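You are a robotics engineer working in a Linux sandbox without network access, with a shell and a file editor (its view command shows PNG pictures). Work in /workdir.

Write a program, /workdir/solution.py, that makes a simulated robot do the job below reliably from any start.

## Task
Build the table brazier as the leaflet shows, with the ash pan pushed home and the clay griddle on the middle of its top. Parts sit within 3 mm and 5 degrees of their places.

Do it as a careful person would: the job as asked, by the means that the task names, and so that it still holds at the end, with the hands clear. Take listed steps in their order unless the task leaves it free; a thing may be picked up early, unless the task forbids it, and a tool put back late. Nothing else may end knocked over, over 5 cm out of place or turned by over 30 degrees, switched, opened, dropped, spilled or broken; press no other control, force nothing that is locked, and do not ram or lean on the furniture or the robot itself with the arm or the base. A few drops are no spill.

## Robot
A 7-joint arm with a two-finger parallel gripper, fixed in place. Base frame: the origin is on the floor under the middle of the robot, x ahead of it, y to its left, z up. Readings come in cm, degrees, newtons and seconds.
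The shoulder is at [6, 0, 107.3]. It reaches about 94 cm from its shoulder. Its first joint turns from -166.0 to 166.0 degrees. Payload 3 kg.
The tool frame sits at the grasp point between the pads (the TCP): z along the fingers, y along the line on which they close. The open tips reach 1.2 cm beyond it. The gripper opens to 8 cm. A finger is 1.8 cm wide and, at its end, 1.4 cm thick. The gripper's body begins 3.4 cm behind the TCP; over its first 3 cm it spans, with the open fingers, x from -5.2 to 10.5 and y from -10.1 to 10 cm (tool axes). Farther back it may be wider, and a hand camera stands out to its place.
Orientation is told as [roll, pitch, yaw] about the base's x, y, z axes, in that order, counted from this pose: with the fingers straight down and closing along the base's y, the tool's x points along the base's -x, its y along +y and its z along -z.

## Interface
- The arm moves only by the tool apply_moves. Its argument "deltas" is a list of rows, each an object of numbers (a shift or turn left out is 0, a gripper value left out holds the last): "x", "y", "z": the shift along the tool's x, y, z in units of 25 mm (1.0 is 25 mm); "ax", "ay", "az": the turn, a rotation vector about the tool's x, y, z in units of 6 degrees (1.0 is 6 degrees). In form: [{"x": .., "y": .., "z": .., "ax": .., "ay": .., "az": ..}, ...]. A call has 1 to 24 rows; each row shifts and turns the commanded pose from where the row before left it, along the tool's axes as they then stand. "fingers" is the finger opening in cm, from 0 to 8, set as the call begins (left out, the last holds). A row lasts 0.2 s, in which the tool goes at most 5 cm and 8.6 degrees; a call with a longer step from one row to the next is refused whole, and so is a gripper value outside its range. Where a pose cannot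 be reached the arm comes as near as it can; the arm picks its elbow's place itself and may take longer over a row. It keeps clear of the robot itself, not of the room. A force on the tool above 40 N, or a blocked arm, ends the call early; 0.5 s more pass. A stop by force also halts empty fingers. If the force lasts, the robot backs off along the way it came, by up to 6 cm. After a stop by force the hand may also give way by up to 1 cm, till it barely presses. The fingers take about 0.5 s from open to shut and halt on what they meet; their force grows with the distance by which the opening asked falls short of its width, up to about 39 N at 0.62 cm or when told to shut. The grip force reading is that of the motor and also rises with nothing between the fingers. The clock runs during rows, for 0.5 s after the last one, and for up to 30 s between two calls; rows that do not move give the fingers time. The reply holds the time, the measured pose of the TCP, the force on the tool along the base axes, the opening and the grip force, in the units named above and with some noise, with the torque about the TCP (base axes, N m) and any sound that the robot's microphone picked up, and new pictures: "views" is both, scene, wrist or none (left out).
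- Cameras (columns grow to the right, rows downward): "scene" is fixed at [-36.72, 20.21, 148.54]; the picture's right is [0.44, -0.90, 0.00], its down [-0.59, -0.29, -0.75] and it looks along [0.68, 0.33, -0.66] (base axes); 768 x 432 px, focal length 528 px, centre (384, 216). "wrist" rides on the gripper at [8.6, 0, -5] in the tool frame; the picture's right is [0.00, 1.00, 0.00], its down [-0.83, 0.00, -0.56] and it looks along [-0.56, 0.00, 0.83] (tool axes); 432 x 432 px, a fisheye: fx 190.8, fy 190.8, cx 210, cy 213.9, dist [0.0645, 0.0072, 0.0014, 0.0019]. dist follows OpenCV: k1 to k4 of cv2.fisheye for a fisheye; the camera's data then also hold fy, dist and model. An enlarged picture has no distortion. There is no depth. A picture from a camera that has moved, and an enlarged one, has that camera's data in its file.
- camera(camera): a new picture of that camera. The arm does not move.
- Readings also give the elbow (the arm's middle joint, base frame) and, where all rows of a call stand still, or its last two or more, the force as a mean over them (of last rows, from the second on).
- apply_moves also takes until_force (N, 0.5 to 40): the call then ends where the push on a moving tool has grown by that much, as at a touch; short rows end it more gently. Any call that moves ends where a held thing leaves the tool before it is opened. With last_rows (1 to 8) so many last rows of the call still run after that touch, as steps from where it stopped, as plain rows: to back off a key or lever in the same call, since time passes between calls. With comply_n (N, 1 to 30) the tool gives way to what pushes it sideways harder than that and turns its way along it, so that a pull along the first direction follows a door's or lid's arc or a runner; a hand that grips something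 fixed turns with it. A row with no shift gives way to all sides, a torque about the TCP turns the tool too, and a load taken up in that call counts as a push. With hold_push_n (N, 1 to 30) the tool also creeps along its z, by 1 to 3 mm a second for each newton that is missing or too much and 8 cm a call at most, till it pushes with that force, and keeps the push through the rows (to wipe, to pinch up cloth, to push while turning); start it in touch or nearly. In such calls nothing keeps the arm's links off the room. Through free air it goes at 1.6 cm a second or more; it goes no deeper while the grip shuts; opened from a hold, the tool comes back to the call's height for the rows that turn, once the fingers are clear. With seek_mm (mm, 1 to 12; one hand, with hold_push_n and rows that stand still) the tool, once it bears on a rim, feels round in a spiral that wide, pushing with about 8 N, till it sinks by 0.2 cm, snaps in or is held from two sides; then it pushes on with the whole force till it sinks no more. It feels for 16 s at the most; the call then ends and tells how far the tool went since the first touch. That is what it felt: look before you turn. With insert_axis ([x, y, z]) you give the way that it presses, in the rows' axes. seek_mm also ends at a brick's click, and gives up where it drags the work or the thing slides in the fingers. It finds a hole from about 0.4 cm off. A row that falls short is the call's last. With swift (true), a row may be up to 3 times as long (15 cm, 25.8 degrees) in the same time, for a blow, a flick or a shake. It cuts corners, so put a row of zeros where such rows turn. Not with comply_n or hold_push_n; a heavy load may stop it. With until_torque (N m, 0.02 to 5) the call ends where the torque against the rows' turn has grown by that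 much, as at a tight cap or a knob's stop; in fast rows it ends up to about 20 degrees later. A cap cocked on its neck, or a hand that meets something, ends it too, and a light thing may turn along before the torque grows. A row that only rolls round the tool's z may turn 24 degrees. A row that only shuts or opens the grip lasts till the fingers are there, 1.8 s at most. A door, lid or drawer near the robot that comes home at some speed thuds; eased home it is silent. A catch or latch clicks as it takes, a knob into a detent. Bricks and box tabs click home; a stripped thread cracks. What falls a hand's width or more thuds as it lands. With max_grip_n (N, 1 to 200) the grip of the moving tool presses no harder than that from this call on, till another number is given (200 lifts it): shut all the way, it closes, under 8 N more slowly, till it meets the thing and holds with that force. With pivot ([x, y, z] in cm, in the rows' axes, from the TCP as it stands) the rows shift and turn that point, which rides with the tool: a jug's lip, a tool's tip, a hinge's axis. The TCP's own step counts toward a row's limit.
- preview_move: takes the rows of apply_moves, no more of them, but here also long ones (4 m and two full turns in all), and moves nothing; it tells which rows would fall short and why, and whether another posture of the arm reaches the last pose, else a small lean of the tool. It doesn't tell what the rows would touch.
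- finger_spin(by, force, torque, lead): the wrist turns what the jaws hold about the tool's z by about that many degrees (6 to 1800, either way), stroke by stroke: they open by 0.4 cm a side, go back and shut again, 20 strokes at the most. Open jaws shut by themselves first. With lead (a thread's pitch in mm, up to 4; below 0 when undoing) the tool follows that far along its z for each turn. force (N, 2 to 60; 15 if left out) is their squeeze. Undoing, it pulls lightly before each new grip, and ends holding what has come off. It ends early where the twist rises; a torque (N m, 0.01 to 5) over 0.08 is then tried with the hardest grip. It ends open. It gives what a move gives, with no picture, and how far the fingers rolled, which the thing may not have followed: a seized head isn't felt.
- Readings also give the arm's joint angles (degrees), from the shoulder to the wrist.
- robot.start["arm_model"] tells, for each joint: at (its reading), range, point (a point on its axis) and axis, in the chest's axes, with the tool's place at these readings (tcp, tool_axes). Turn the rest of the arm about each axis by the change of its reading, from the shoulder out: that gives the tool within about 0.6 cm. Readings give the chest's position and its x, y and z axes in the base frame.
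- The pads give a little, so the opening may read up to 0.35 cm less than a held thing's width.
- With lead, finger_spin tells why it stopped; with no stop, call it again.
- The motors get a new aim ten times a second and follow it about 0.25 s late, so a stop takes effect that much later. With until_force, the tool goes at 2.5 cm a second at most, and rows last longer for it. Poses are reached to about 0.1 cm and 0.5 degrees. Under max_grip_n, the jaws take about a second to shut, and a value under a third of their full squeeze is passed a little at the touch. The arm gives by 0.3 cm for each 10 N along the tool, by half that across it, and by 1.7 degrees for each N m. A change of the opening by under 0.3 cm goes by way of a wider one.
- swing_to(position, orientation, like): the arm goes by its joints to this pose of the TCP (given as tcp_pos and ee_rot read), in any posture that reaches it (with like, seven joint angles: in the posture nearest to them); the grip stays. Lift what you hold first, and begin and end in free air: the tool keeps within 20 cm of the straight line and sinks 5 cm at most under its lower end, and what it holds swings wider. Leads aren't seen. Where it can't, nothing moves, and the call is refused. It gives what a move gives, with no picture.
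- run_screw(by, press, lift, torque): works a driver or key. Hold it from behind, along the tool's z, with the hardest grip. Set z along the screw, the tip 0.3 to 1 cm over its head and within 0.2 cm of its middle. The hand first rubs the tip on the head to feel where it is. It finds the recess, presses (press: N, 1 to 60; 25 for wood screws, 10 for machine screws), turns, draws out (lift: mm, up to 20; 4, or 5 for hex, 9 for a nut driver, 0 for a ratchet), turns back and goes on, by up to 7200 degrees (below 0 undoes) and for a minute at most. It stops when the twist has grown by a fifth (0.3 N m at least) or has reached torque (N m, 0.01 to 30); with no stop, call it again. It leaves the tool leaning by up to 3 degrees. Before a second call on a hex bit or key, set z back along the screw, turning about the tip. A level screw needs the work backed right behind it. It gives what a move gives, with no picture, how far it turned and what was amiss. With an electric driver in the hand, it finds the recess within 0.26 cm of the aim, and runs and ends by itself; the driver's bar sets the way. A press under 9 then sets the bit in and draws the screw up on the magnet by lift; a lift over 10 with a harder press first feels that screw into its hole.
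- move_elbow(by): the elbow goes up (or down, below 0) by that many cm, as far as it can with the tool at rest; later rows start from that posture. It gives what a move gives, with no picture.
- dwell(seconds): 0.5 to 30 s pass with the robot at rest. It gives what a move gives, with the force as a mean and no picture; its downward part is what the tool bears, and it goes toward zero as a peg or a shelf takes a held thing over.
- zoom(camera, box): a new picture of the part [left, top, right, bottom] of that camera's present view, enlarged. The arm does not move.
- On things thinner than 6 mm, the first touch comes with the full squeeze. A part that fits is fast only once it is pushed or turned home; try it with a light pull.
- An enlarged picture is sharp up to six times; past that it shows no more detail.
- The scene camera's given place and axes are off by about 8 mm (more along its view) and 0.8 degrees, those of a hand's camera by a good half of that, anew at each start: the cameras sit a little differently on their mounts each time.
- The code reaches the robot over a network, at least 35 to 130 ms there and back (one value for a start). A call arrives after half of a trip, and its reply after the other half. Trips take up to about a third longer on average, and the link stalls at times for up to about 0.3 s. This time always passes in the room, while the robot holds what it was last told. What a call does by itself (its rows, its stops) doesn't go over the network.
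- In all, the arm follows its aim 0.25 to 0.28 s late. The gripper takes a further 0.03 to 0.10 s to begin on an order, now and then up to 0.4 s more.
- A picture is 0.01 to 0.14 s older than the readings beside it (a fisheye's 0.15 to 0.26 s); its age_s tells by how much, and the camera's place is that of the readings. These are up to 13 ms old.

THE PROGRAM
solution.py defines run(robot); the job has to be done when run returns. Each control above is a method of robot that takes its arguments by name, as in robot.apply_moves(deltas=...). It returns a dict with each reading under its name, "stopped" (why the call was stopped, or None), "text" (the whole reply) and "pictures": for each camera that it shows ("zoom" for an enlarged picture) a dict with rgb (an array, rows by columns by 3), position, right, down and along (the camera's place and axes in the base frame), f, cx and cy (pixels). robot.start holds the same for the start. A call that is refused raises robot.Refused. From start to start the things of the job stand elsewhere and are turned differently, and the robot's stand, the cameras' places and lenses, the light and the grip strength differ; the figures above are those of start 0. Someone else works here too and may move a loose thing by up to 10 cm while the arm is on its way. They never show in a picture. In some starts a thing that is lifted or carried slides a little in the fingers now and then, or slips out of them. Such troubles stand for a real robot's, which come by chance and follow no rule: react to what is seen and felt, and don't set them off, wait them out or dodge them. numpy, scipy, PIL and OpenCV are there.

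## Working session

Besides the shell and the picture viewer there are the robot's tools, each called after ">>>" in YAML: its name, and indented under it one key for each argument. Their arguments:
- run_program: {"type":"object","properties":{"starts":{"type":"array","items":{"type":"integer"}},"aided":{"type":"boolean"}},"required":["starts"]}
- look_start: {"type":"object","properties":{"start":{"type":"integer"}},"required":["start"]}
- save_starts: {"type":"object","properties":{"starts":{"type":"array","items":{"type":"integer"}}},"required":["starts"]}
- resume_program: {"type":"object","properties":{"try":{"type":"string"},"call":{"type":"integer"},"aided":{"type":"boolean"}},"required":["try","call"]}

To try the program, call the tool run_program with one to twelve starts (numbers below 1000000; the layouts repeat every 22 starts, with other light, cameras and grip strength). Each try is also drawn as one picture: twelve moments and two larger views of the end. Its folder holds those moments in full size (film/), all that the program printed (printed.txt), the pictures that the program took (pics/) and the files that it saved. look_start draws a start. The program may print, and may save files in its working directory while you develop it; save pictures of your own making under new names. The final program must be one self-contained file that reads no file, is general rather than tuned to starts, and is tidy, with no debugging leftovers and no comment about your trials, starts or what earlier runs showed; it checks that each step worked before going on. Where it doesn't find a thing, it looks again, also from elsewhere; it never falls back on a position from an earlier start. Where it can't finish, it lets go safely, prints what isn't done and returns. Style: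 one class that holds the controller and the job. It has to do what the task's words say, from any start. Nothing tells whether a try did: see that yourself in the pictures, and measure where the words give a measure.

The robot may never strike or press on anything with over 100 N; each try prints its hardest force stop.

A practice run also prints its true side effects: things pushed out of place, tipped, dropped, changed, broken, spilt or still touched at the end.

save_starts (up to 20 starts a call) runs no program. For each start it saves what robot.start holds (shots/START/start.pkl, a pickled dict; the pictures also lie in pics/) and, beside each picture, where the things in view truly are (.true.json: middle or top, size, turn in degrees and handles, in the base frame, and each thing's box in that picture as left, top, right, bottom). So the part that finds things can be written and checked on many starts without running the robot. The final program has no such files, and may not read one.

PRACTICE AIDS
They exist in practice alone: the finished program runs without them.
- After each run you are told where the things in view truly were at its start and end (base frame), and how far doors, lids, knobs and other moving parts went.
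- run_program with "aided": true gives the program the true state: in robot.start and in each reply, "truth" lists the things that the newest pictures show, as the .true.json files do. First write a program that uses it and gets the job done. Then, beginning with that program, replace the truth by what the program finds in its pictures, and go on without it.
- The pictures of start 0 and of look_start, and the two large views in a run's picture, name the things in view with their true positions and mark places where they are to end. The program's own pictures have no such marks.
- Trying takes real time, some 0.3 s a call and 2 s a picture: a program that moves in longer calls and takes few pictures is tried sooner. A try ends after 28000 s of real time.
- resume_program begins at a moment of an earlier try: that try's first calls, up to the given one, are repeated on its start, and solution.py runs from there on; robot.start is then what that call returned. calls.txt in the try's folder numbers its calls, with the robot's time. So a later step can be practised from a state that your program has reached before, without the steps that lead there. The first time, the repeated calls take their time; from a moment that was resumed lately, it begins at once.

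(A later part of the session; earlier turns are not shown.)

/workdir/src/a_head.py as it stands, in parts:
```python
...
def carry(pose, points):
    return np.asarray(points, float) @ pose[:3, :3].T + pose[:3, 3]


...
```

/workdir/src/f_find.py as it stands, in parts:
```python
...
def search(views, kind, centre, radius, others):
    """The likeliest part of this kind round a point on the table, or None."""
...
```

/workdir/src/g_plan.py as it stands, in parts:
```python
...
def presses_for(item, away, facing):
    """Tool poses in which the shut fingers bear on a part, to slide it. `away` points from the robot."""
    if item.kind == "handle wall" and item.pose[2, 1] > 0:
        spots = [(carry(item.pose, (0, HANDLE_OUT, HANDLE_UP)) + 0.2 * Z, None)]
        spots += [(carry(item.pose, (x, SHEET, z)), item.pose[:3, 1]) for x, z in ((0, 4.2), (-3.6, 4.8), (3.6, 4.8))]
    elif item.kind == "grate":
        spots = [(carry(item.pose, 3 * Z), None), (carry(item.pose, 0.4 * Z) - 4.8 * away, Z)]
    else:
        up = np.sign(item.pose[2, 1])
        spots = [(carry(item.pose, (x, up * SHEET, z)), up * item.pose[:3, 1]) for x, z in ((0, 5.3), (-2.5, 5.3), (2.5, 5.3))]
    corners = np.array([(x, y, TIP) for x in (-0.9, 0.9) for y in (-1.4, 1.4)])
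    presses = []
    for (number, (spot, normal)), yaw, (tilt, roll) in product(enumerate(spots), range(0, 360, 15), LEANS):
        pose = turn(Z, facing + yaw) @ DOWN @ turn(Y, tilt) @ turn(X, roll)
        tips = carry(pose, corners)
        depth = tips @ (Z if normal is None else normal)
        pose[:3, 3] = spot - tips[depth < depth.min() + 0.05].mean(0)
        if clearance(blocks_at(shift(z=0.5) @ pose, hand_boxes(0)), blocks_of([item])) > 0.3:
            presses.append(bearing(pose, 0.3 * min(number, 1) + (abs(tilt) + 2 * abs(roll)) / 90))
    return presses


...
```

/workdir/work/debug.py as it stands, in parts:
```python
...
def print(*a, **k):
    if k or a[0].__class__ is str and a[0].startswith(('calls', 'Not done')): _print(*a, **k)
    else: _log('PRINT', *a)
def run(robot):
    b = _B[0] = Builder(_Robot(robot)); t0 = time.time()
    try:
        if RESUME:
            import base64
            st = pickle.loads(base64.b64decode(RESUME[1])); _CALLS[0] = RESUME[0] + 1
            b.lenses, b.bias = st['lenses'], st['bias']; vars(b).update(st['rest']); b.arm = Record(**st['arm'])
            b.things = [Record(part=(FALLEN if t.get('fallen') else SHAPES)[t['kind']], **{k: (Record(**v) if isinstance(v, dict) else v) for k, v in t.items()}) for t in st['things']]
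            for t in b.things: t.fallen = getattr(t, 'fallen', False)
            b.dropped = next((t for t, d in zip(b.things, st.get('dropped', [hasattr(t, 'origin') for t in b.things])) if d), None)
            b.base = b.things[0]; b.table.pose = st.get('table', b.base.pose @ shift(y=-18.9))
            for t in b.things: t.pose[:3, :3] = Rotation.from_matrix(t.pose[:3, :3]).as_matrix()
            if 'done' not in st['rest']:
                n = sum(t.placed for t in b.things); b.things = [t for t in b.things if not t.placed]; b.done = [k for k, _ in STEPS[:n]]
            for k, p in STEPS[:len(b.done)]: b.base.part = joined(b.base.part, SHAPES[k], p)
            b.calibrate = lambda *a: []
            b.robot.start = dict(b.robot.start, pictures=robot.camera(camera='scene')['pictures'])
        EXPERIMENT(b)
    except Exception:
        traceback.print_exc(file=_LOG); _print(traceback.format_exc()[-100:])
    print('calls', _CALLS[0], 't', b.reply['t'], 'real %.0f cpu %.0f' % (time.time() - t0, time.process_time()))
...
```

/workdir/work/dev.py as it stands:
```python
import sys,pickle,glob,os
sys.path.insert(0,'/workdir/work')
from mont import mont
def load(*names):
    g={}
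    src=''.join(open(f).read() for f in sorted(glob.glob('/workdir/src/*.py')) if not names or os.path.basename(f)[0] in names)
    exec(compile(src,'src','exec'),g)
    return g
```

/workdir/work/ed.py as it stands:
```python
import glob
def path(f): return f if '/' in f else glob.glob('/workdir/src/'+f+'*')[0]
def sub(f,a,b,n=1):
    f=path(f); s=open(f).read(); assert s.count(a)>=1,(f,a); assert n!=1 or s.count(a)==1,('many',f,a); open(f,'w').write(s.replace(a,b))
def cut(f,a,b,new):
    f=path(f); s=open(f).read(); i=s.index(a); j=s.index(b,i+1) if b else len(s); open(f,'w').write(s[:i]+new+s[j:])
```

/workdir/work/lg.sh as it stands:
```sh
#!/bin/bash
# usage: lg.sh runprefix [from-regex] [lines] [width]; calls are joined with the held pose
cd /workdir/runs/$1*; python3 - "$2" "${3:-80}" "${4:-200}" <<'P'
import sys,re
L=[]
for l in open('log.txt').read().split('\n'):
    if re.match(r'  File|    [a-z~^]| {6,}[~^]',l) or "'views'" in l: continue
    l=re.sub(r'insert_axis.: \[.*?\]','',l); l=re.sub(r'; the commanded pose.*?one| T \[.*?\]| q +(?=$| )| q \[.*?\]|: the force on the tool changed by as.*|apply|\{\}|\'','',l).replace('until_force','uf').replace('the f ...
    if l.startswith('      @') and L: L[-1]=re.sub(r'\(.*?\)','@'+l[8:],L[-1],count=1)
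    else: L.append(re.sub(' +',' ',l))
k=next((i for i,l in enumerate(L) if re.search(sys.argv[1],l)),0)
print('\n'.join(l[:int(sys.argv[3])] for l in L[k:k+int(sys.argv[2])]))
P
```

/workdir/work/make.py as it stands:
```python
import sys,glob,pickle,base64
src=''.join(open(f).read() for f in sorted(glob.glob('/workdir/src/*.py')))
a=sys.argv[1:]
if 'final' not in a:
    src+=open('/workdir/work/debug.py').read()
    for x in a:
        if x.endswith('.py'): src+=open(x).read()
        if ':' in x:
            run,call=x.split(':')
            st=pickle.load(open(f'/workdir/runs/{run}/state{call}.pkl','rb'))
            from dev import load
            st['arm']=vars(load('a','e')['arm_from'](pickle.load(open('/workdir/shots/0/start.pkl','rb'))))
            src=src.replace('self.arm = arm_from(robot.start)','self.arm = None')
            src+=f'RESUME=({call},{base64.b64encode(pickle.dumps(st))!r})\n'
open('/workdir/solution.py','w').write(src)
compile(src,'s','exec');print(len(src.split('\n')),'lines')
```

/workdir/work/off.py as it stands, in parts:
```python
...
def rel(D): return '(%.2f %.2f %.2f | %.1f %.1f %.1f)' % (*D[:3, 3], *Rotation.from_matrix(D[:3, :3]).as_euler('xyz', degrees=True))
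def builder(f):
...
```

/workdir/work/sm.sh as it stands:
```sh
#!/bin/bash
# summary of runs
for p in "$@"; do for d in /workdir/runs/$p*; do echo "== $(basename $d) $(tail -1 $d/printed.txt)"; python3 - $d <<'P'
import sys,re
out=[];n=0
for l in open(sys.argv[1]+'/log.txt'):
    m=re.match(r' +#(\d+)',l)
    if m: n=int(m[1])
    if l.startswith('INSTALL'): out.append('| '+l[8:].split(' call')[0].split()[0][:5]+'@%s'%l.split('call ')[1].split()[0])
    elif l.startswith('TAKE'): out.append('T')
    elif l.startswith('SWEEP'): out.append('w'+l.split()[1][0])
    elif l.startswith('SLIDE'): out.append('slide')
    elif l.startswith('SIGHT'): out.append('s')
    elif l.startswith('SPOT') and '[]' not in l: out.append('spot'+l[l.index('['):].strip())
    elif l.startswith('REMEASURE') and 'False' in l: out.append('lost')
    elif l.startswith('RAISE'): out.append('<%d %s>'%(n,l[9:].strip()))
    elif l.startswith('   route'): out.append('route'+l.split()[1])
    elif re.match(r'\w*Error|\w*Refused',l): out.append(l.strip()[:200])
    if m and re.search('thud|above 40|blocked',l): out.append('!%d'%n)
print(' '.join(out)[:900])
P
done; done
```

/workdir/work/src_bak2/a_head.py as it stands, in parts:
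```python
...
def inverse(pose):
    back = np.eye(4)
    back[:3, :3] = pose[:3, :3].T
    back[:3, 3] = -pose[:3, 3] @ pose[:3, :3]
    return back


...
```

```bash
cd /workdir/work; ls ../runs/062_start514/pics | sed -n '50,90p' | grep png | tr '\n' ' '; cat > c1.py <<'E'
from off import *
b,V=builder('/workdir/runs/062_start514/d007*.pkl'); _,V2=builder('/workdir/runs/062_start514/d008*.pkl')
W=[t for t in b.things if t.kind=='handle wall']
for A,B in (W,W[::-1]):
    D=inverse(A.pose)@B.pose
    print('B in A frame',rel(D))
    for n,p in dict(post1_foot=(2.5,0.1,6.8),post1_top=(2.5,1.7,6.8),post2_foot=(-2.5,0.1,6.8),post2_top=(-2.5,1.7,6.8),c1=(6.3,0,9),c2=(-6.3,0,9),c3=(6.3,0,0),c4=(-6.3,0,0),l1=(4,1.5,3.8),l2=(-4,1.5,3.8)).items(): print('  ',n,carry(D,p).round(2),end=';')
    print()
cv2.imwrite('m1.png',np.hstack([cv2.resize(v.rgb[...,::-1],(700,700),interpolation=cv2.INTER_CUBIC) for v in (V[1],V2[-1])]))
E
python3 c1.py
```

```text
061_zoom.png 064_wrist.png 065_zoom.png 074_wrist.png 076_wrist.png 079_wrist.png 082_wrist.png 083_zoom.png 086_wrist.png 087_zoom.png 095_wrist.png 096_zoom.png 099_wrist.png 100_zoom.png 113_wrist.png 116_wrist.png 118_wrist.png 121_wrist.png 122_zoom.png 124_wrist.png 125_zoom.png B in A frame (-0.82 0.25 15.93 | -178.8 -18.7 178.8)
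   post1_foot [-5.37  0.3  10.29];   post1_top [-5.35  1.9  10.26];   post2_foot [-0.63  0.2   8.69];   post2_top [-0.61  1.8   8.66];   c1 [-9.67  0.24  9.43];   c2 [ 2.26 -0.    5.39];   c3 [-6.79  0.37 17.95];   c4 [ 5.14  0.13 13.92];   l1 [-5.81  1.77 13.59];   l2 [ 1.77  1.62 11.02];
B in A frame (-5.89 0.08 14.83 | -179.1 18.7 179.2)
   post1_foot [-6.08  0.08  7.59];   post1_top [-6.04  1.68  7.56];   post2_foot [-1.34  0.01  9.19];   post2_top [-1.31  1.61  9.17];   c1 [-8.97 -0.02  4.29];   c2 [ 2.96 -0.19  8.33];   c3 [-11.85   0.16  12.81];   c4 [ 8.000e-02 -1.000e-02  1.685e+01];   l1 [-8.43  1.56  9.93];   l2 [-0.85  1.45 12.49];[ WARN:0@0.349] global loadsave.cpp:1063 imwrite_ Unsupported depth image for selected encoder is fallbacked to CV_8U.
```

View /workdir/work/m1.png

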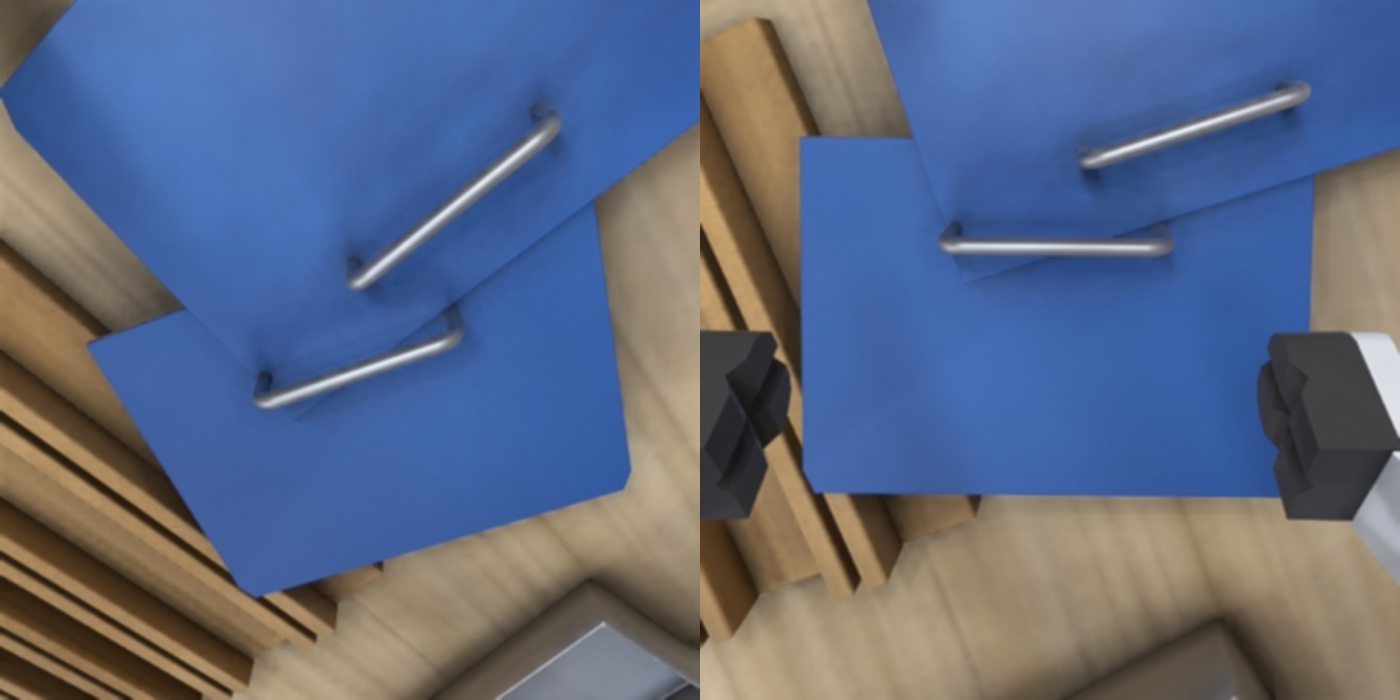

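```bash
cd /workdir/work; for s in 517 522; do ./lg.sh 062_start$s 'INSTALL grate' 400 150 | sed '/^TAKE grate/q' | grep 'REMEASURE\|TAKE\|RAISE\|SLIDE\|FOUND\|hold_push' | cut -c1-128; done
```

```text
REMEASURE grate True (36.50 12.95 0.08 | -0.0 -0.0 14.7) change (0.04 0.08 -0.00 | -0.0 0.0 0.1) d028_re_grate
SLIDE grate (36.69 13.00 4.52 | -0.0 -30.0 15.0) [-5.2 -3. 0. ] 
REMEASURE grate True (36.51 12.95 0.07 | -0.0 -0.0 14.7) change (0.01 -0.00 -0.01 | -0.0 0.0 0.0) d029_re_grate
 #198 t403.4 3 {hold_push_n: 7, } (36.77 13.22 4.60 | 0.2 -30.2 14.8) F [-1.01, -0.88, 5.15] w 0.0 23.4
 #199 t407.1 16 {hold_push_n: 7, } (31.63 10.08 2.35 | -0.2 -30.1 15.0) F [0.3, -0.5, -0.6] w 0.0 23.2 
REMEASURE grate True (36.10 12.62 0.08 | -0.0 -0.0 15.0) change (5.22 1.48 0.01 | 0.0 -0.0 0.3) d030_re_grate
REMEASURE grate True (36.10 12.63 0.08 | -0.0 -0.0 14.9) change (0.00 0.01 0.00 | -0.0 -0.0 -0.0) d031_re_grate
SLIDE grate (36.27 12.73 4.53 | -0.0 -30.0 30.0) [-5.2 -3. 0. ] 
REMEASURE grate True (36.06 12.61 0.08 | -0.0 -0.0 14.9) change (-0.04 -0.01 -0.00 | -0.0 -0.0 -0.0) d032_re_grate
 #212 t435.1 3 {hold_push_n: 7, } (36.31 12.85 4.61 | -0.1 -30.5 30.0) F [-0.88, -1.74, 5.75] w 0.0 23.3
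 #213 t438.6 15 {hold_push_n: 7, } (31.09 9.87 3.06 | -0.1 -30.4 30.0) F [0.4, 0.2, 0.1] w 0.0 22.9 
REMEASURE grate True (34.97 12.15 0.08 | 0.0 0.0 -165.0) change (4.60 1.34 -0.00 | -0.0 -0.0 -179.9) d033_re_grate
REMEASURE grate True (34.96 12.14 0.08 | 0.0 0.0 -165.0) change (0.01 0.01 -0.00 | -0.0 0.0 -0.1) d034_re_grate
SLIDE grate (35.35 12.36 4.47 | -0.0 -20.0 30.0) [-5.2 -3. 0. ] 
REMEASURE grate True (34.90 12.12 0.08 | 0.0 0.0 -165.1) change (0.07 0.00 -0.00 | -0.0 0.0 -0.0) d035_re_grate
 #226 t468.8 3 {hold_push_n: 7, } (35.30 12.36 4.56 | 0.3 -20.1 29.8) F [0.33, -0.41, 5.15] w 0.0 23.7
 #227 t472.6 16 {hold_push_n: 7, } (30.07 9.28 2.94 | 0.2 -19.9 29.9) F [0.7, -0.6, 0.6] w 0.0 23.2 
REMEASURE grate True (33.64 11.60 0.08 | 0.0 0.0 -165.1) change (-4.46 -1.44 0.01 | 0.0 -0.0 -0.1) d036_re_grate
REMEASURE grate True (33.63 11.60 0.08 | 0.0 0.0 -165.1) change (0.01 0.00 -0.00 | 0.0 -0.0 0.0) d037_re_grate
SLIDE grate (34.08 11.60 4.47 | 0.0 -20.0 -0.0) [-4. 0. 0.] 
REMEASURE grate True (33.62 11.57 0.07 | 0.0 0.0 -165.1) change (0.01 0.02 -0.01 | 0.0 -0.0 -0.0) d038_re_grate
 #240 t501.0 3 {hold_push_n: 7, } (34.09 11.77 4.57 | 0.1 -20.2 0.3) F [-1.41, -1.57, 5.71] w 0.0 23.5
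 #241 t503.8 11 {hold_push_n: 7, } (30.20 11.70 4.58 | 0.5 -20.2 0.1) F [3.6, 0.1, 5.8] w 0.0 23.5 
REMEASURE grate True (30.04 11.56 0.07 | 0.0 -0.0 -165.3) change (-0.27 0.04 -0.00 | 0.0 -0.0 -0.2) d039_re_grate
TAKE grate (0.03 -0.00 2.72 | 0.0 -5.0 180.0) open 2.96 scoop 0 short 0.0
REMEASURE grate True (33.79 15.83 -0.00 | -0.0 -0.0 157.1) change (0.13 -0.07 0.00 | -0.0 -0.0 0.1) d032_re_grate
SLIDE grate (34.24 15.83 4.39 | 0.0 -20.0 -0.0) [-3.5 -2. -0. ] 
REMEASURE grate True (33.79 15.83 -0.00 | -0.0 -0.0 157.1) change (-0.01 0.01 -0.00 | -0.0 -0.0 -0.0) d033_re_grate
 #207 t453.3 3 {hold_push_n: 7, } (34.26 15.86 4.46 | 0.2 -20.2 -0.2) F [-0.43, -0.3, 5.74] w 0.0 24.9
 #208 t456.2 11 {hold_push_n: 7, } (30.92 13.85 4.46 | 0.2 -20.4 -0.5) F [-0.7, -0.5, 7.1] w 0.0 25.6 
REMEASURE grate False (30.45 13.84 -0.00 | -0.0 -0.0 157.1) change (0.00 0.00 0.00 | 0.0 0.0 0.0) d034_re_grate
REMEASURE grate False (30.45 13.84 -0.00 | -0.0 -0.0 157.1) change (0.00 0.00 0.00 | 0.0 0.0 0.0) d035_re_grate
REMEASURE grate True (31.13 14.31 -0.00 | -0.0 -0.0 157.0) change (-0.44 -0.69 -0.00 | 0.0 0.0 -0.2) d036_re_grate
TAKE grate (0.00 -0.00 2.65 | 0.0 -0.0 180.0) open 2.96 scoop 0 short 0.0Exception ignored on flushing sys.stdout:
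BrokenPipeError: [Errno 32] Broken pipe
```

```bash
cd /workdir/work; cat > sl2.py <<'E'
import sys,glob,re,numpy as np
for p in sys.argv[1:]:
  for d in sorted(glob.glob('/workdir/runs/'+p+'*')):
    L=open(d+'/log.txt').read().split('\n'); out=[]
    for i,l in enumerate(L):
        if l.startswith('SLIDE grate'):
            z,tilt,yaw=[float(x) for x in re.search(r'\(\S+ \S+ (\S+) \| \S+ (\S+) (\S+)\)',l).groups()]; off=np.array(re.search(r'\[(.*)\]',l)[1].split(),float)[:2]
            R=[np.array(re.search(r'\((\S+) (\S+)',x).groups(),float) for x in L[i:i+60] if x.startswith('REMEASURE grate True')]
            if len(R)>1: out.append('%s t%.0f y%.0f %.0f>%.1f'%('fin' if z>3.5 else 'PLATE',tilt,yaw,np.linalg.norm(off),(R[1]-R[0])@off/np.linalg.norm(off)))
    if out: print(d[-3:],'; '.join(out))
E
python3 sl2.py 035 041 059 061 062
```

```text
112 fin t-20 y45 6>5.0
113 fin t-10 y45 4>0.5; fin t-10 y15 2>0.5
115 fin t-10 y30 2>1.3
401 fin t-10 y45 2>0.8; fin t-10 y15 2>1.5
402 PLATE t20 y-135 8>6.7; fin t-10 y30 2>1.1; fin t-10 y0 2>1.7
405 fin t-20 y0 4>5.3
406 PLATE t30 y-75 8>7.1; fin t-10 y-0 2>1.1
407 fin t-30 y30 6>4.2; fin t-20 y-0 2>0.7; fin t-10 y15 2>1.5
500 fin t-20 y-0 4>-7.6
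501 fin t45 y-120 16>14.0
502 fin t20 y-135 8>6.9
504 fin t-30 y105 6>4.0; fin t-10 y105 2>1.5
505 fin t-20 y15 4>3.0
506 PLATE t20 y-120 10>9.6
507 fin t-20 y30 6>-6.4; PLATE t30 y-135 18>14.5
508 fin t-20 y45 6>5.6
509 fin t-10 y45 4>3.1
511 fin t-10 y30 2>1.3
500 PLATE t-30 y90 12>10.0
512 PLATE t20 y-135 8>7.3; fin t-10 y0 2>1.9
515 fin t-20 y-0 2>1.6; fin t-10 y-0 2>1.7
517 fin t-30 y15 6>0.5; fin t-30 y30 6>1.2; fin t-20 y30 6>1.4; fin t-20 y-0 4>3.6
521 PLATE t-20 y105 8>7.4
522 fin t-20 y-0 4>3.1
523 fin t45 y-120 8>0.7; fin t-30 y45 8>6.5
```

```bash
cd /workdir/work; python3 - <<'E'
from ed import *
sub('g','''[(carry(item.pose, 3 * Z), None), (carry(item.pose, 0.4 * Z) - 4.8 * away, Z)]''','''[(carry(item.pose, 0.4 * Z) - 4.8 * away, Z), (carry(item.pose, 3 * Z), None)]''')
E
sed -i "s/b.lenses, b.bias = st\['lenses'\], st\['bias'\];/b.lenses, b.bias = st['lenses'], st['bias'];/" debug.py; python3 make.py
```

```text
2217 lines
```

>>> run_program:
  starts: [524,525,526,527,528,529,530,531,532,533,534,535]

```text
start 524: the program ran to its end; ended at 412 s after 166 calls; force stops 0; side effects: none; picture: runs/063_start524/film.png
truly, at the start (base frame, cm): pierced wall middle [52.9, 48.4, 79.3], turned 0.0 degrees; handle wall middle [52.9, 51.7, 79.3], turned 0.0 degrees; handle wall middle [34.8, 70.0, 75.5], turned -167.0 degrees; draught wall middle [52.8, 45.1, 79.3], turned 0.0 degrees; ash pan middle [70.0, 47.8, 75.7], turned -27.0 degrees; fire grate middle [57.9, 67.5, 75.5], turned -88.0 degrees; pot frame middle [11.0, 67.5, 75.0], turned 0.0 degrees; clay griddle middle [13.0, 49.0, 75.5], turned 20.0 degrees; brazier base middle [33.5, 54.1, 79.9], turned 0.0 degrees; wall rack middle [52.9, 51.2, 75.1], turned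 0.0 degrees
truly, at the end (base frame, cm): pierced wall middle [33.6, 62.0, 80.3], turned 0.0 degrees; handle wall middle [40.2, 55.5, 80.3], turned -90.0 degrees; handle wall middle [34.1, 68.8, 75.5], turned -163.0 degrees; draught wall middle [52.8, 45.1, 79.3], turned 0.0 degrees; ash pan middle [70.0, 47.8, 75.7], turned -27.0 degrees; fire grate middle [57.9, 67.5, 75.5], turned -88.0 degrees; pot frame middle [11.0, 67.5, 75.0], turned 0.0 degrees; clay griddle middle [13.0, 49.0, 75.5], turned 20.0 degrees; brazier leaflet middle [36.5, 85.4, 87.3], turned 0.0 degrees; brazier base middle [33.5, 54.2, 79.9], turned 0.0 degrees; wall rack middle [52.9, 51.2, 75.1], turned 0.0 degrees
Not done: handle wall, draught wall, ash pan, grate, pot frame, griddle
calls 166 t 411.6 real 732 cpu 106

start 525: the program ran to its end; ended at 528 s after 263 calls; force stops 0; side effects: none; picture: runs/063_start525/film.png
truly, at the start (base frame, cm): pierced wall middle [56.7, 2.4, 79.3], turned -51.0 degrees; handle wall middle [59.2, 4.4, 79.3], turned -51.0 degrees; handle wall middle [67.5, 18.4, 75.5], turned -60.0 degrees; draught wall middle [54.1, 0.3, 79.3], turned -51.0 degrees; ash pan middle [69.0, -8.8, 75.7], turned -43.0 degrees; fire grate middle [82.7, 7.9, 75.5], turned 93.0 degrees; pot frame middle [41.4, 47.0, 75.0], turned -45.0 degrees; clay griddle middle [24.9, 33.0, 75.5], turned -80.0 degrees; hinge fork middle [11.9, 48.2, 76.8], turned -45.0 degrees; ring bracket middle [18.7, 55.7, 75.7], turned -41.0 degrees; column sleeve middle [6.0, 55.5, 77.7], turned -45.0 degrees; brazier base middle [47.8, 21.7, 79.9], turned -45.0 degrees
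truly, at the end (base frame, cm): pierced wall middle [53.5, 27.3, 80.3], turned -45.0 degrees; handle wall middle [53.6, 17.8, 80.3], turned -135.0 degrees; handle wall middle [44.1, 27.5, 80.3], turned 45.0 degrees; draught wall middle [44.2, 18.0, 80.3], turned -45.0 degrees; ash pan middle [47.3, 21.3, 77.5], turned -45.0 degrees; fire grate middle [48.9, 22.5, 81.1], turned 135.0 degrees; pot frame middle [48.9, 22.7, 85.9], turned -45.0 degrees; clay griddle middle [48.9, 22.6, 88.5], turned -47.0 degrees; brazier base middle [47.9, 21.7, 79.9], turned -45.0 degrees; wall rack middle [58.8, 4.2, 75.1], turned -51.0 degrees; brazier leaflet middle [72.0, 41.6, 87.3], turned -45.0 degrees
calls 263 t 527.7 real 889 cpu 96

start 526: the program ran to its end; ended at 493 s after 186 calls; force stops 0; side effects: none; picture: runs/063_start526/film.png
truly, at the start (base frame, cm): pierced wall middle [48.3, 26.9, 79.3], turned -40.0 degrees; handle wall middle [57.8, 36.3, 75.8], turned -34.0 degrees; handle wall middle [45.7, 60.5, 75.5], turned -42.0 degrees; draught wall middle [46.1, 24.4, 79.3], turned -40.0 degrees; ash pan middle [71.6, 23.4, 75.7], turned -63.0 degrees; fire grate middle [80.1, 41.6, 75.5], turned 47.0 degrees; pot frame middle [31.1, 71.1, 75.0], turned -45.0 degrees; clay griddle middle [14.5, 60.7, 75.5], turned 39.0 degrees; wall rack middle [50.1, 29.0, 75.1], turned -40.0 degrees; brazier base middle [37.2, 46.4, 79.9], turned -45.0 degrees
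truly, at the end (base frame, cm): pierced wall middle [42.9, 52.0, 80.3], turned -45.0 degrees; handle wall middle [57.8, 36.3, 75.8], turned -34.0 degrees; handle wall middle [45.7, 60.5, 75.5], turned -42.0 degrees; draught wall middle [46.1, 24.4, 79.3], turned -40.0 degrees; ash pan middle [71.6, 23.4, 75.7], turned -63.0 degrees; fire grate middle [80.1, 41.6, 75.5], turned 47.0 degrees; pot frame middle [31.1, 71.1, 75.0], turned -45.0 degrees; clay griddle middle [14.5, 60.7, 75.5], turned 39.0 degrees; wall rack middle [50.1, 29.0, 75.1], turned -40.0 degrees; brazier base middle [37.2, 46.4, 79.9], turned -45.0 degrees
Not done: pierced wall, handle wall, handle wall, draught wall, ash pan, grate, pot frame, griddle
calls 186 t 492.6 real 809 cpu 184

start 527: the program ran to its end; ended at 693 s after 298 calls; force stops 0; side effects: none; picture: runs/063_start527/film.png
truly, at the start (base frame, cm): pierced wall middle [46.0, 46.4, 79.3], turned -2.0 degrees; handle wall middle [47.3, 49.5, 79.3], turned 178.0 degrees; handle wall middle [40.7, 65.5, 75.5], turned -77.0 degrees; draught wall middle [45.9, 43.1, 79.3], turned -2.0 degrees; ash pan middle [64.5, 47.9, 75.7], turned -147.0 degrees; fire grate middle [56.0, 66.6, 75.5], turned 85.0 degrees; pot frame middle [6.6, 67.5, 75.0], turned 0.0 degrees; clay griddle middle [6.1, 45.3, 75.5], turned 44.0 degrees; brazier base middle [28.5, 54.1, 79.9], turned 0.0 degrees; wall rack middle [46.1, 49.2, 75.1], turned -2.0 degrees
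truly, at the end (base frame, cm): pierced wall middle [28.4, 62.1, 80.3], turned 0.0 degrees; handle wall middle [35.3, 55.6, 80.3], turned -90.0 degrees; handle wall middle [21.8, 55.4, 80.3], turned 90.0 degrees; draught wall middle [28.5, 48.9, 80.3], turned 0.0 degrees; ash pan middle [22.4, 38.7, 1.7], turned 138.0 degrees; fire grate middle [56.0, 66.6, 75.5], turned 85.0 degrees; pot frame middle [6.6, 67.5, 75.0], turned 0.0 degrees; clay griddle middle [6.1, 45.3, 75.5], turned 44.0 degrees
>  - image is not a numpy array, neither a scalar
>  - Expected Ptr<cv::UMat> for argument 'image'


calls 298 t 693.4 real 1033 cpu 213

start 528: the program ran to its end; ended at 661 s after 295 calls; force stops 0; side effects: none; picture: runs/063_start528/film.png
truly, at the start (base frame, cm): pierced wall middle [43.0, 47.6, 79.3], turned -9.0 degrees; handle wall middle [43.5, 50.8, 79.3], turned -9.0 degrees; handle wall middle [36.1, 67.9, 75.5], turned -96.0 degrees; draught wall middle [42.5, 44.3, 79.3], turned -9.0 degrees; ash pan middle [60.7, 46.4, 75.7], turned -4.0 degrees; fire grate middle [57.2, 72.0, 75.5], turned 166.0 degrees; pot frame middle [1.0, 67.5, 75.0], turned 0.0 degrees; clay griddle middle [2.8, 48.9, 75.5], turned 21.0 degrees; brazier base middle [23.5, 54.1, 79.9], turned 0.0 degrees; wall rack middle [43.5, 50.3, 75.1], turned -9.0 degrees
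truly, at the end (base frame, cm): handle wall middle [30.2, 55.5, 80.3], turned -90.0 degrees; handle wall middle [16.7, 55.5, 80.3], turned 90.0 degrees; draught wall middle [23.5, 48.9, 80.3], turned 0.0 degrees; ash pan middle [23.4, 53.4, 77.5], turned 0.0 degrees; fire grate middle [23.5, 55.5, 81.1], turned -180.0 degrees; pot frame middle [23.4, 55.6, 85.9], turned 0.0 degrees; clay griddle middle [23.4, 55.4, 88.5], turned -1.0 degrees; brazier base middle [23.5, 54.1, 79.9], turned 0.0 degrees; wall rack middle [43.5, 50.4, 75.1], turned -9.0 degrees; brazier leaflet middle [26.5, 85.4, 87.3], turned 0.0 degrees
calls 295 t 660.6 real 1097 cpu 143

start 529: the program ran to its end; ended at 496 s after 230 calls; force stops 0; side effects: none; picture: runs/063_start529/film.png
truly, at the start (base frame, cm): pierced wall middle [51.4, 36.1, 79.3], turned -3.0 degrees; handle wall middle [48.0, 56.4, 75.5], turned -115.0 degrees; handle wall middle [51.7, 43.9, 79.3], turned -3.0 degrees; draught wall middle [51.2, 32.7, 79.3], turned -3.0 degrees; ash pan middle [69.6, 36.3, 75.7], turned -6.0 degrees; fire grate middle [67.2, 59.0, 75.5], turned 82.0 degrees; pot frame middle [5.7, 60.2, 75.0], turned -90.0 degrees; clay griddle middle [13.0, 39.0, 75.5], turned 20.0 degrees; ring bracket middle [-11.1, 47.6, 75.7], turned 4.0 degrees; hinge fork middle [-10.7, 37.5, 76.8], turned 0.0 degrees; brazier base middle [33.5, 44.1, 79.9], turned 0.0 degrees; column sleeve middle [-20.0, 38.5, 77.7], turned 0.0 degrees
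truly, at the end (base frame, cm): pierced wall middle [33.4, 52.0, 80.3], turned 0.0 degrees; handle wall middle [26.7, 45.5, 80.3], turned 90.0 degrees; handle wall middle [40.2, 45.5, 80.3], turned -90.0 degrees; draught wall middle [33.6, 38.9, 80.3], turned 0.0 degrees; ash pan middle [33.6, 43.4, 77.5], turned 0.0 degrees; fire grate middle [69.4, 66.8, 75.5], turned 82.0 degrees; pot frame middle [5.7, 60.2, 75.0], turned -90.0 degrees; clay griddle middle [13.0, 39.0, 75.5], turned 20.0 degrees; brazier leaflet middle [36.5, 75.4, 87.3], turned 0.0 degrees; wall rack middle [51.5, 38.9, 75.1], turned -2.0 degrees; brazier base middle [33.5, 44.1, 79.9], turned 0.0 degrees
Not done: grate, pot frame, griddle
calls 230 t 495.9 real 916 cpu 142

start 530: the program ran to its end; ended at 710 s after 359 calls; force stops 0; side effects: none; picture: runs/063_start530/film.png
truly, at the start (base frame, cm): pierced wall middle [47.3, 40.8, 79.3], turned -4.0 degrees; handle wall middle [44.5, 59.5, 75.5], turned -52.0 degrees; handle wall middle [47.9, 48.6, 79.3], turned -4.0 degrees; draught wall middle [47.0, 37.5, 79.3], turned -4.0 degrees; ash pan middle [63.4, 40.8, 75.7], turned 173.0 degrees; fire grate middle [62.5, 63.8, 75.5], turned 102.0 degrees; pot frame middle [6.0, 62.5, 75.0], turned 0.0 degrees; clay griddle middle [4.9, 42.5, 75.5], turned 106.0 degrees; brazier base middle [28.5, 49.1, 79.9], turned 0.0 degrees; wall rack middle [47.5, 43.6, 75.1], turned -4.0 degrees
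truly, at the end (base frame, cm): handle wall middle [21.7, 50.6, 80.3], turned 90.0 degrees; handle wall middle [35.2, 50.5, 80.3], turned -90.0 degrees; draught wall middle [28.4, 44.0, 80.3], turned 0.0 degrees; ash pan middle [28.3, 48.4, 77.5], turned 0.0 degrees; fire grate middle [28.5, 50.6, 81.1], turned 180.0 degrees; pot frame middle [28.4, 50.5, 85.9], turned 0.0 degrees; clay griddle middle [28.5, 50.4, 88.5], turned 180.0 degrees; brazier base middle [28.4, 49.1, 79.9], turned 0.0 degrees; wall rack middle [47.4, 43.6, 75.1], turned -4.0 degrees; brazier leaflet middle [31.5, 80.4, 87.3], turned 0.0 degrees
calls 359 t 709.5 real 1062 cpu 152

start 531: the program ran to its end; ended at 644 s after 315 calls; force stops 0; side effects: none; picture: runs/063_start531/film.png
truly, at the start (base frame, cm): pierced wall middle [42.1, 42.0, 79.3], turned -4.0 degrees; handle wall middle [42.4, 45.3, 79.3], turned -4.0 degrees; handle wall middle [39.5, 57.3, 75.6], turned -15.0 degrees; draught wall middle [41.9, 38.7, 79.3], turned -4.0 degrees; ash pan middle [59.0, 42.3, 75.7], turned -17.0 degrees; fire grate middle [56.9, 64.8, 75.5], turned -16.0 degrees; pot frame middle [1.0, 62.5, 75.0], turned 0.0 degrees; clay griddle middle [3.0, 44.0, 75.5], turned 20.0 degrees; brazier base middle [23.5, 49.1, 79.9], turned 0.0 degrees; wall rack middle [42.3, 44.8, 75.1], turned -4.0 degrees
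truly, at the end (base frame, cm): handle wall middle [30.3, 50.5, 80.3], turned -90.0 degrees; draught wall middle [23.6, 44.0, 80.3], turned 0.0 degrees; ash pan middle [23.4, 48.5, 77.5], turned 0.0 degrees; pot frame middle [23.4, 50.5, 85.9], turned 0.0 degrees; clay griddle middle [23.4, 50.7, 88.5], turned -1.0 degrees; brazier base middle [23.5, 49.2, 79.9], turned 0.0 degrees; wall rack middle [42.3, 44.8, 75.1], turned -4.0 degrees; brazier leaflet middle [26.5, 80.4, 87.3], turned 0.0 degrees
calls 315 t 643.7 real 992 cpu 128

start 532: the program ran to its end; ended at 754 s after 377 calls; force stops 0; side effects: none; picture: runs/063_start532/film.png
truly, at the start (base frame, cm): pierced wall middle [43.0, 37.2, 79.3], turned 0.0 degrees; handle wall middle [31.1, 58.2, 75.5], turned -168.0 degrees; handle wall middle [42.8, 29.0, 75.8], turned 38.0 degrees; draught wall middle [43.0, 33.9, 79.3], turned 0.0 degrees; ash pan middle [58.5, 41.1, 75.7], turned 0.0 degrees; fire grate middle [56.0, 58.0, 75.5], turned 0.0 degrees; pot frame middle [1.0, 57.5, 75.0], turned 0.0 degrees; clay griddle middle [3.0, 39.0, 75.5], turned 20.0 degrees; wall rack middle [43.0, 40.0, 75.1], turned 0.0 degrees; brazier base middle [23.5, 44.1, 79.9], turned 0.0 degrees
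truly, at the end (base frame, cm): handle wall middle [30.3, 45.5, 80.3], turned -90.0 degrees; draught wall middle [23.6, 38.9, 80.3], turned 0.0 degrees; ash pan middle [23.6, 43.2, 77.5], turned 0.0 degrees; fire grate middle [23.6, 45.6, 81.1], turned 0.0 degrees; pot frame middle [23.5, 45.5, 85.9], turned 0.0 degrees; clay griddle middle [23.5, 45.5, 88.5], turned 0.0 degrees; brazier base middle [23.6, 44.1, 79.9], turned 0.0 degrees; wall rack middle [43.0, 39.8, 75.1], turned 0.0 degrees; brazier leaflet middle [26.5, 75.4, 87.3], turned 0.0 degrees
calls 377 t 754.2 real 1075 cpu 165

start 533: the program ran to its end; ended at 936 s after 474 calls; force stops 0; side effects: none; picture: runs/063_start533/film.png
truly, at the start (base frame, cm): pierced wall middle [58.8, 4.4, 79.3], turned -44.0 degrees; handle wall middle [61.1, 6.7, 79.3], turned -44.0 degrees; handle wall middle [72.7, 18.9, 75.5], turned -99.0 degrees; draught wall middle [56.5, 2.0, 79.3], turned -44.0 degrees; ash pan middle [74.0, -3.1, 75.7], turned -36.0 degrees; fire grate middle [87.8, 8.9, 75.5], turned 143.0 degrees; pot frame middle [44.9, 50.6, 75.0], turned -45.0 degrees; clay griddle middle [33.2, 36.1, 75.5], turned -25.0 degrees
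truly, at the end (base frame, cm): handle wall middle [57.2, 21.3, 80.3], turned -136.0 degrees; handle wall middle [47.7, 30.9, 80.3], turned 45.0 degrees; draught wall middle [47.8, 21.5, 80.3], turned -45.0 degrees; ash pan middle [50.9, 24.7, 77.5], turned -45.0 degrees; fire grate middle [52.4, 26.1, 81.1], turned 135.0 degrees; pot frame middle [52.4, 26.1, 85.9], turned -45.0 degrees; clay griddle middle [52.4, 26.2, 88.5], turned -46.0 degrees; brazier base middle [51.5, 25.2, 79.9], turned -45.0 degrees; brazier leaflet middle [75.6, 45.2, 87.3], turned -45.0 degrees; wall rack middle [60.7, 6.3, 75.1], turned -44.0 degrees
calls 474 t 935.5 real 1291 cpu 244

start 534: the program ran to its end; ended at 717 s after 330 calls; force stops 0; side effects: none; picture: runs/063_start534/film.png
truly, at the start (base frame, cm): pierced wall middle [51.8, 37.6, 79.3], turned -7.0 degrees; handle wall middle [65.8, 49.1, 75.5], turned -162.0 degrees; handle wall middle [51.4, 52.6, 75.6], turned 128.0 degrees; draught wall middle [51.4, 34.2, 79.3], turned -7.0 degrees; ash pan middle [70.3, 33.9, 75.7], turned -28.0 degrees; fire grate middle [69.3, 62.4, 75.5], turned 69.0 degrees; pot frame middle [11.0, 57.5, 75.0], turned 0.0 degrees; clay griddle middle [11.5, 38.1, 75.5], turned 166.0 degrees; ring bracket middle [-11.1, 47.6, 75.7], turned 4.0 degrees; hinge fork middle [-10.7, 37.5, 76.8], turned 0.0 degrees; column sleeve middle [-20.0, 38.5, 77.7], turned 0.0 degrees; brazier base middle [33.5, 44.1, 79.9], turned 0.0 degrees
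truly, at the end (base frame, cm): handle wall middle [26.8, 45.5, 80.3], turned 90.0 degrees; handle wall middle [40.4, 45.4, 80.3], turned -90.0 degrees; draught wall middle [33.5, 39.0, 80.3], turned 0.0 degrees; ash pan middle [33.7, 43.4, 77.5], turned 0.0 degrees; pot frame middle [33.5, 45.6, 85.9], turned 0.0 degrees; clay griddle middle [33.5, 45.7, 88.5], turned -179.0 degrees; brazier base middle [33.6, 44.1, 79.9], turned 0.0 degrees; wall rack middle [51.8, 40.4, 75.1], turned -5.0 degrees; brazier leaflet middle [36.5, 75.4, 87.3], turned 0.0 degrees
calls 330 t 716.4 real 1004 cpu 154

start 535: the program ran to its end; ended at 616 s after 317 calls; force stops 0; side effects: none; picture: runs/063_start535/film.png
truly, at the start (base frame, cm): pierced wall middle [48.1, 34.1, 79.3], turned -2.0 degrees; handle wall middle [45.5, 57.2, 75.5], turned -50.0 degrees; handle wall middle [48.3, 41.9, 79.3], turned -2.0 degrees; draught wall middle [48.0, 30.8, 79.3], turned -2.0 degrees; ash pan middle [63.4, 39.7, 75.7], turned -1.0 degrees; fire grate middle [62.6, 58.2, 75.5], turned 82.0 degrees; pot frame middle [6.0, 57.5, 75.0], turned 0.0 degrees; clay griddle middle [8.0, 39.0, 75.5], turned 20.0 degrees; brazier base middle [28.5, 44.1, 79.9], turned 0.0 degrees; brazier leaflet middle [31.5, 75.4, 87.3], turned 0.0 degrees; wall rack middle [48.2, 36.9, 75.1], turned -2.0 degrees
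truly, at the end (base frame, cm): handle wall middle [35.4, 45.5, 80.3], turned -90.0 degrees; draught wall middle [28.7, 39.0, 80.3], turned 0.0 degrees; ash pan middle [28.6, 43.5, 77.5], turned 0.0 degrees; fire grate middle [28.5, 45.6, 81.1], turned 0.0 degrees; pot frame middle [28.6, 45.5, 85.9], turned 0.0 degrees; clay griddle middle [28.5, 45.5, 88.5], turned 2.0 degrees; brazier base middle [28.6, 44.2, 79.9], turned 0.0 degrees; wall rack middle [48.1, 37.0, 75.1], turned -1.0 degrees; brazier leaflet middle [31.5, 75.4, 87.3], turned 0.0 degrees
calls 317 t 616.3 real 941 cpu 131
```

```bash
cd /workdir; work/sm.sh 063
```

```text
== 063_start524 calls 166 t 411.6 real 732 cpu 106
| pierc@20 T s | handl@48 T s wT | handl@81 slide slide slide slide slide <148 advance the hand cannot get at the handle wall> <152 advance the hand cannot get at the handle wall> <156 advance the hand cannot get at the handle wall> <160 advance the hand cannot get at the handle wall> <164 advance the hand cannot get at the handle wall>
== 063_start525 calls 263 t 527.7 real 889 cpu 96
| pierc@20 T s | handl@46 T s | handl@75 T s s | draug@113 T s | ash@141 T s s | grate@174 T s s | pot@205 T s s route-0.7 | gridd@232 T s s route-0.7
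== 063_start526 calls 186 t 492.6 real 809 cpu 184
| pierc@20 T s <40 glide the pierced wall slipped out of the fingers> lost lost lost <59 locate the pierced wall is not where it was> spot['pierced wall'] spot['pierced wall'] spot['pierced wall'] <93 choose the pierced wall is nowhere to be seen> spot['pierced wall'] spot['pierced wall'] spot['pierced wall'] <116 choose the pierced wall is nowhere to be seen> spot['pierced wall'] spot['pierced wall'] spot['pierced wall'] <139 choose the pierced wall is nowhere to be seen> spot['pierced wall'] spot['pierced wall'] spot['pierced wall'] <162 choose the pierced wall is nowhere to be seen> spot['pierced wall'] spot['pierced wall'] spot['pierced wall'] <185 choose the pierced wall is nowhere to be seen>
== 063_start527 calls 298 t 693.4 real 1033 cpu 213
| pierc@20 T route-0.2 <32 travel the pierced wall slipped out of the fingers> slide slide slide lost <81 slide the pierced wall is no longer where it was> T s s wT | handl@119 T route-0.2 s wT | handl@147 slide T s s | draug@196 T s wT | ash@223 T s !237 <237 travel the ash pan slipped out of the fingers> !238 spot['ash pan'] spot['ash pan'] lost lost lost lost <281 locate the ash pan is not where it was> lost lost lost <296 locate the ash pan is not where it was>
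== 063_start528 calls 295 t 660.6 real 1097 cpu 143
| pierc@20 lost T s | handl@48 T s wT | handl@77 slide T s s wT | draug@140 T s wT | ash@170 T s s route-0.7 route-0.7 | grate@205 slide T s s | pot@243 T s s | gridd@270 T s s
== 063_start529 calls 230 t 495.9 real 916 cpu 142
| pierc@20 T s wT | handl@53 T s wT | handl@82 slide T s s wF s wT | draug@140 T s | ash@165 T s s | grate@200 slide lost <205 slide the grate is no longer where it was> <212 advance the hand cannot get at the grate> <216 advance the hand cannot get at the grate> <220 advance the hand cannot get at the grate> <224 advance the hand cannot get at the grate> <228 advance the hand cannot get at the grate>
== 063_start530 calls 359 t 709.5 real 1062 cpu 152
| pierc@20 T s | handl@47 T s wT | handl@88 slide T s route-0.2 s wF s wT | draug@159 T s wT | ash@195 T s T s s | grate@263 slide T s s | pot@306 T s s | gridd@331 T s s
== 063_start531 calls 315 t 643.7 real 992 cpu 128
| pierc@20 T s | handl@50 T s wF s wT | handl@92 slide slide T s s | draug@149 T s wT | ash@187 T s s | grate@221 slide T s s | pot@261 T s s | gridd@287 T s route-0.7 s
== 063_start532 calls 377 t 754.2 real 1075 cpu 165
| pierc@20 T route-0.2 s wT | handl@49 T s route-0.7 s wF s wT | handl@97 T s s wT | draug@150 T s wT | ash@182 T <190 take the hand met something on the way to the ash pan> T s T s s | grate@245 T <256 glide the grate slipped out of the fingers> T <275 glide the grate slipped out of the fingers> T lost <288 take the grate is no longer where it was> T s s | pot@325 T s s | gridd@350 T s s
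== 063_start533 calls 474 t 935.5 real 1291 cpu 244
| pierc@20 T s wT | handl@50 T s wT | handl@83 T s s wT | draug@125 T s wT s wT | ash@175 T s s | grate@209 slide T s !234 <234 travel the grate slipped out of the fingers> T s s s | pot@277 T s s s s s s s <378 enter the pot frame does not go in> T s s | gridd@418 T s route-0.7 s T s s
== 063_start534 calls 330 t 716.4 real 1004 cpu 154
| pierc@20 T s | handl@46 T s s wT T s | handl@119 T s route-0.2 s wT | draug@158 T s | ash@184 T s s | grate@218 slide lost <224 slide the grate is no longer where it was> slide slide T s s | pot@281 T s s | gridd@307 T s s
== 063_start535 calls 317 t 616.3 real 941 cpu 131
| pierc@20 T route-0.2 s wF s wT | handl@68 T s | handl@101 slide T <122 take the handle wall slipped out of the fingers> T s s | draug@167 T s | ash@195 T s s | grate@241 T s s | pot@267 T s s | gridd@294 T s s
```

```bash
cd /workdir/work; grep -A14 '^Traceback' ../runs/063_start527/log.txt | cut -c1-150 | grep -v '\^\^' | tail -12; grep -n 'File' ../runs/063_start527/log.txt | tail -4 | cut -c1-150; ./lg.sh 063_start524 'INSTALL handle wall call 81' 400 150 | grep 'REMEASURE\|TAKE\|RAISE\|SLIDE\|FOUND\|hold_push' | cut -c1-135 | head -26
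```

```text
Traceback (most recent call last):
  File "solution.py", line 2209, in run
    EXPERIMENT(b)
  File "solution.py", line 2215, in EXPERIMENT
    else: b.build()
  File "solution.py", line 2092, in build
    if not (self.persist(self.take_stock) and all(self.persist(self.work_on, *step) for step in STEPS)):
  File "solution.py", line 2092, in <genexpr>
    if not (self.persist(self.take_stock) and all(self.persist(self.work_on, *step) for step in STEPS)):
  File "solution.py", line 2153, in g
    try: r = f(self, *a, **k)
456:  File "solution.py", line 2153, in g
459:  File "solution.py", line 1594, in find_again
462:  File "solution.py", line 898, in search
465:  File "solution.py", line 536, in likely_poses
REMEASURE handle wall True (2.29 10.29 2.48 | 105.4 -0.2 -167.4) change (0.01 -0.06 0.01 | 0.8 0.4 -0.1) d011_re_handle_wall
SLIDE handle wall (0.75 17.58 3.90 | 0.0 20.0 -90.0) [-2. 0. -0.] 
REMEASURE handle wall True (2.30 10.27 2.45 | 104.8 -0.3 -167.4) change (-0.01 -0.03 -0.01 | -0.6 -0.0 0.1) d012_re_handle_wall
 #91 t190.8 3 {hold_push_n: 7, } (0.70 17.62 3.97 | 0.1 20.8 -89.9) F [0.0, -0.58, 6.11] w 0.0 19.8
 #92 t192.4 5 {hold_push_n: 7, } (-1.13 17.63 3.97 | 0.1 20.7 -90.0) F [3.1, 0.1, 7.3] w 0.0 19.9
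REMEASURE handle wall True (1.03 10.47 2.47 | 105.3 -0.2 -165.4) change (-0.61 0.03 0.02 | 0.5 1.9 -0.6) d013_re_handle_wall
SLIDE handle wall (-0.74 17.70 3.90 | 0.0 20.0 -90.0) [-0.5 -1.9 -0. ] 
REMEASURE handle wall True (1.02 10.45 2.45 | 104.6 -0.3 -165.4) change (0.01 -0.02 -0.01 | -0.7 -0.0 0.1) d014_re_handle_wall
 #104 t228.2 3 {hold_push_n: 7, } (-0.65 17.71 3.96 | 0.1 20.5 -90.0) F [0.1, -0.48, 6.06] w 0.0 20.1
 #105 t229.8 5 {hold_push_n: 7, } (-1.20 15.88 3.90 | 0.0 20.6 -90.0) F [0.0, 0.7, 6.3] w 0.0 20.1
REMEASURE handle wall True (0.75 9.02 2.48 | 105.3 -0.2 -163.4) change (-0.36 0.11 0.29 | 0.7 1.9 -0.6) d015_re_handle_wall
SLIDE handle wall (-1.26 16.19 3.92 | 0.0 20.0 -90.0) [-3.9 1. -0. ] 
REMEASURE handle wall True (0.76 9.01 2.46 | 104.9 -0.1 -163.4) change (-0.01 -0.03 -0.01 | -0.4 -0.0 -0.1) d016_re_handle_wall
 #117 t263.2 3 {hold_push_n: 7, } (-1.12 16.17 3.96 | -0.2 20.1 -89.8) F [-1.34, -2.6, 6.16] w 0.0 20.0
 #118 t266.0 11 {hold_push_n: 7, } (-4.82 17.15 3.98 | 0.0 20.2 -89.8) F [3.4, -0.2, 7.0] w 0.0 20.1 
REMEASURE handle wall True (-1.94 10.23 2.46 | 105.3 -0.1 -160.1) change (-1.01 -0.02 -0.06 | 0.3 3.2 -0.9) d017_re_handle_wall
SLIDE handle wall (-4.33 17.27 3.89 | 0.0 20.0 -90.0) [8. 0. 0.] 
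REMEASURE handle wall True (-1.93 10.22 2.44 | 104.6 -0.2 -160.1) change (-0.00 -0.02 -0.01 | -0.7 -0.0 0.1) d018_re_handle_wall
 #130 t301.3 3 {hold_push_n: 7, } (-4.24 17.21 3.96 | -0.3 20.7 -90.3) F [-0.64, -2.16, 5.97] w 0.0 20.4
 #131 t306.1 21 {hold_push_n: 7, } (3.71 17.28 3.79 | -0.5 20.8 -90.3) F [-2.8, -0.1, 6.6] w 0.0 20.2 
REMEASURE handle wall True (4.48 10.43 2.46 | 105.5 -0.1 -166.6) change (1.40 0.18 0.62 | 0.8 -6.3 1.5) d019_re_handle_wall
SLIDE handle wall (2.86 17.69 3.87 | 0.0 20.0 -90.0) [-3.5 -2. -0. ] 
REMEASURE handle wall True (4.50 10.40 2.42 | 104.8 0.0 -166.6) change (-0.01 -0.04 -0.01 | -0.7 -0.0 -0.1) d020_re_handle_wall
 #143 t345.0 3 {hold_push_n: 7, } (2.80 17.65 3.95 | 0.0 20.6 -89.8) F [-0.83, -2.23, 6.22] w 0.0 20.0
 #144 t347.8 11 {hold_push_n: 7, } (-0.51 15.69 3.87 | 0.1 20.7 -89.9) F [1.1, 0.0, 5.6] w 0.0 19.9 
REMEASURE handle wall True (1.94 9.12 2.47 | 105.3 -0.2 -162.6) change (-0.89 0.17 0.43 | 0.5 3.9 -0.8) d021_re_handle_wall
```

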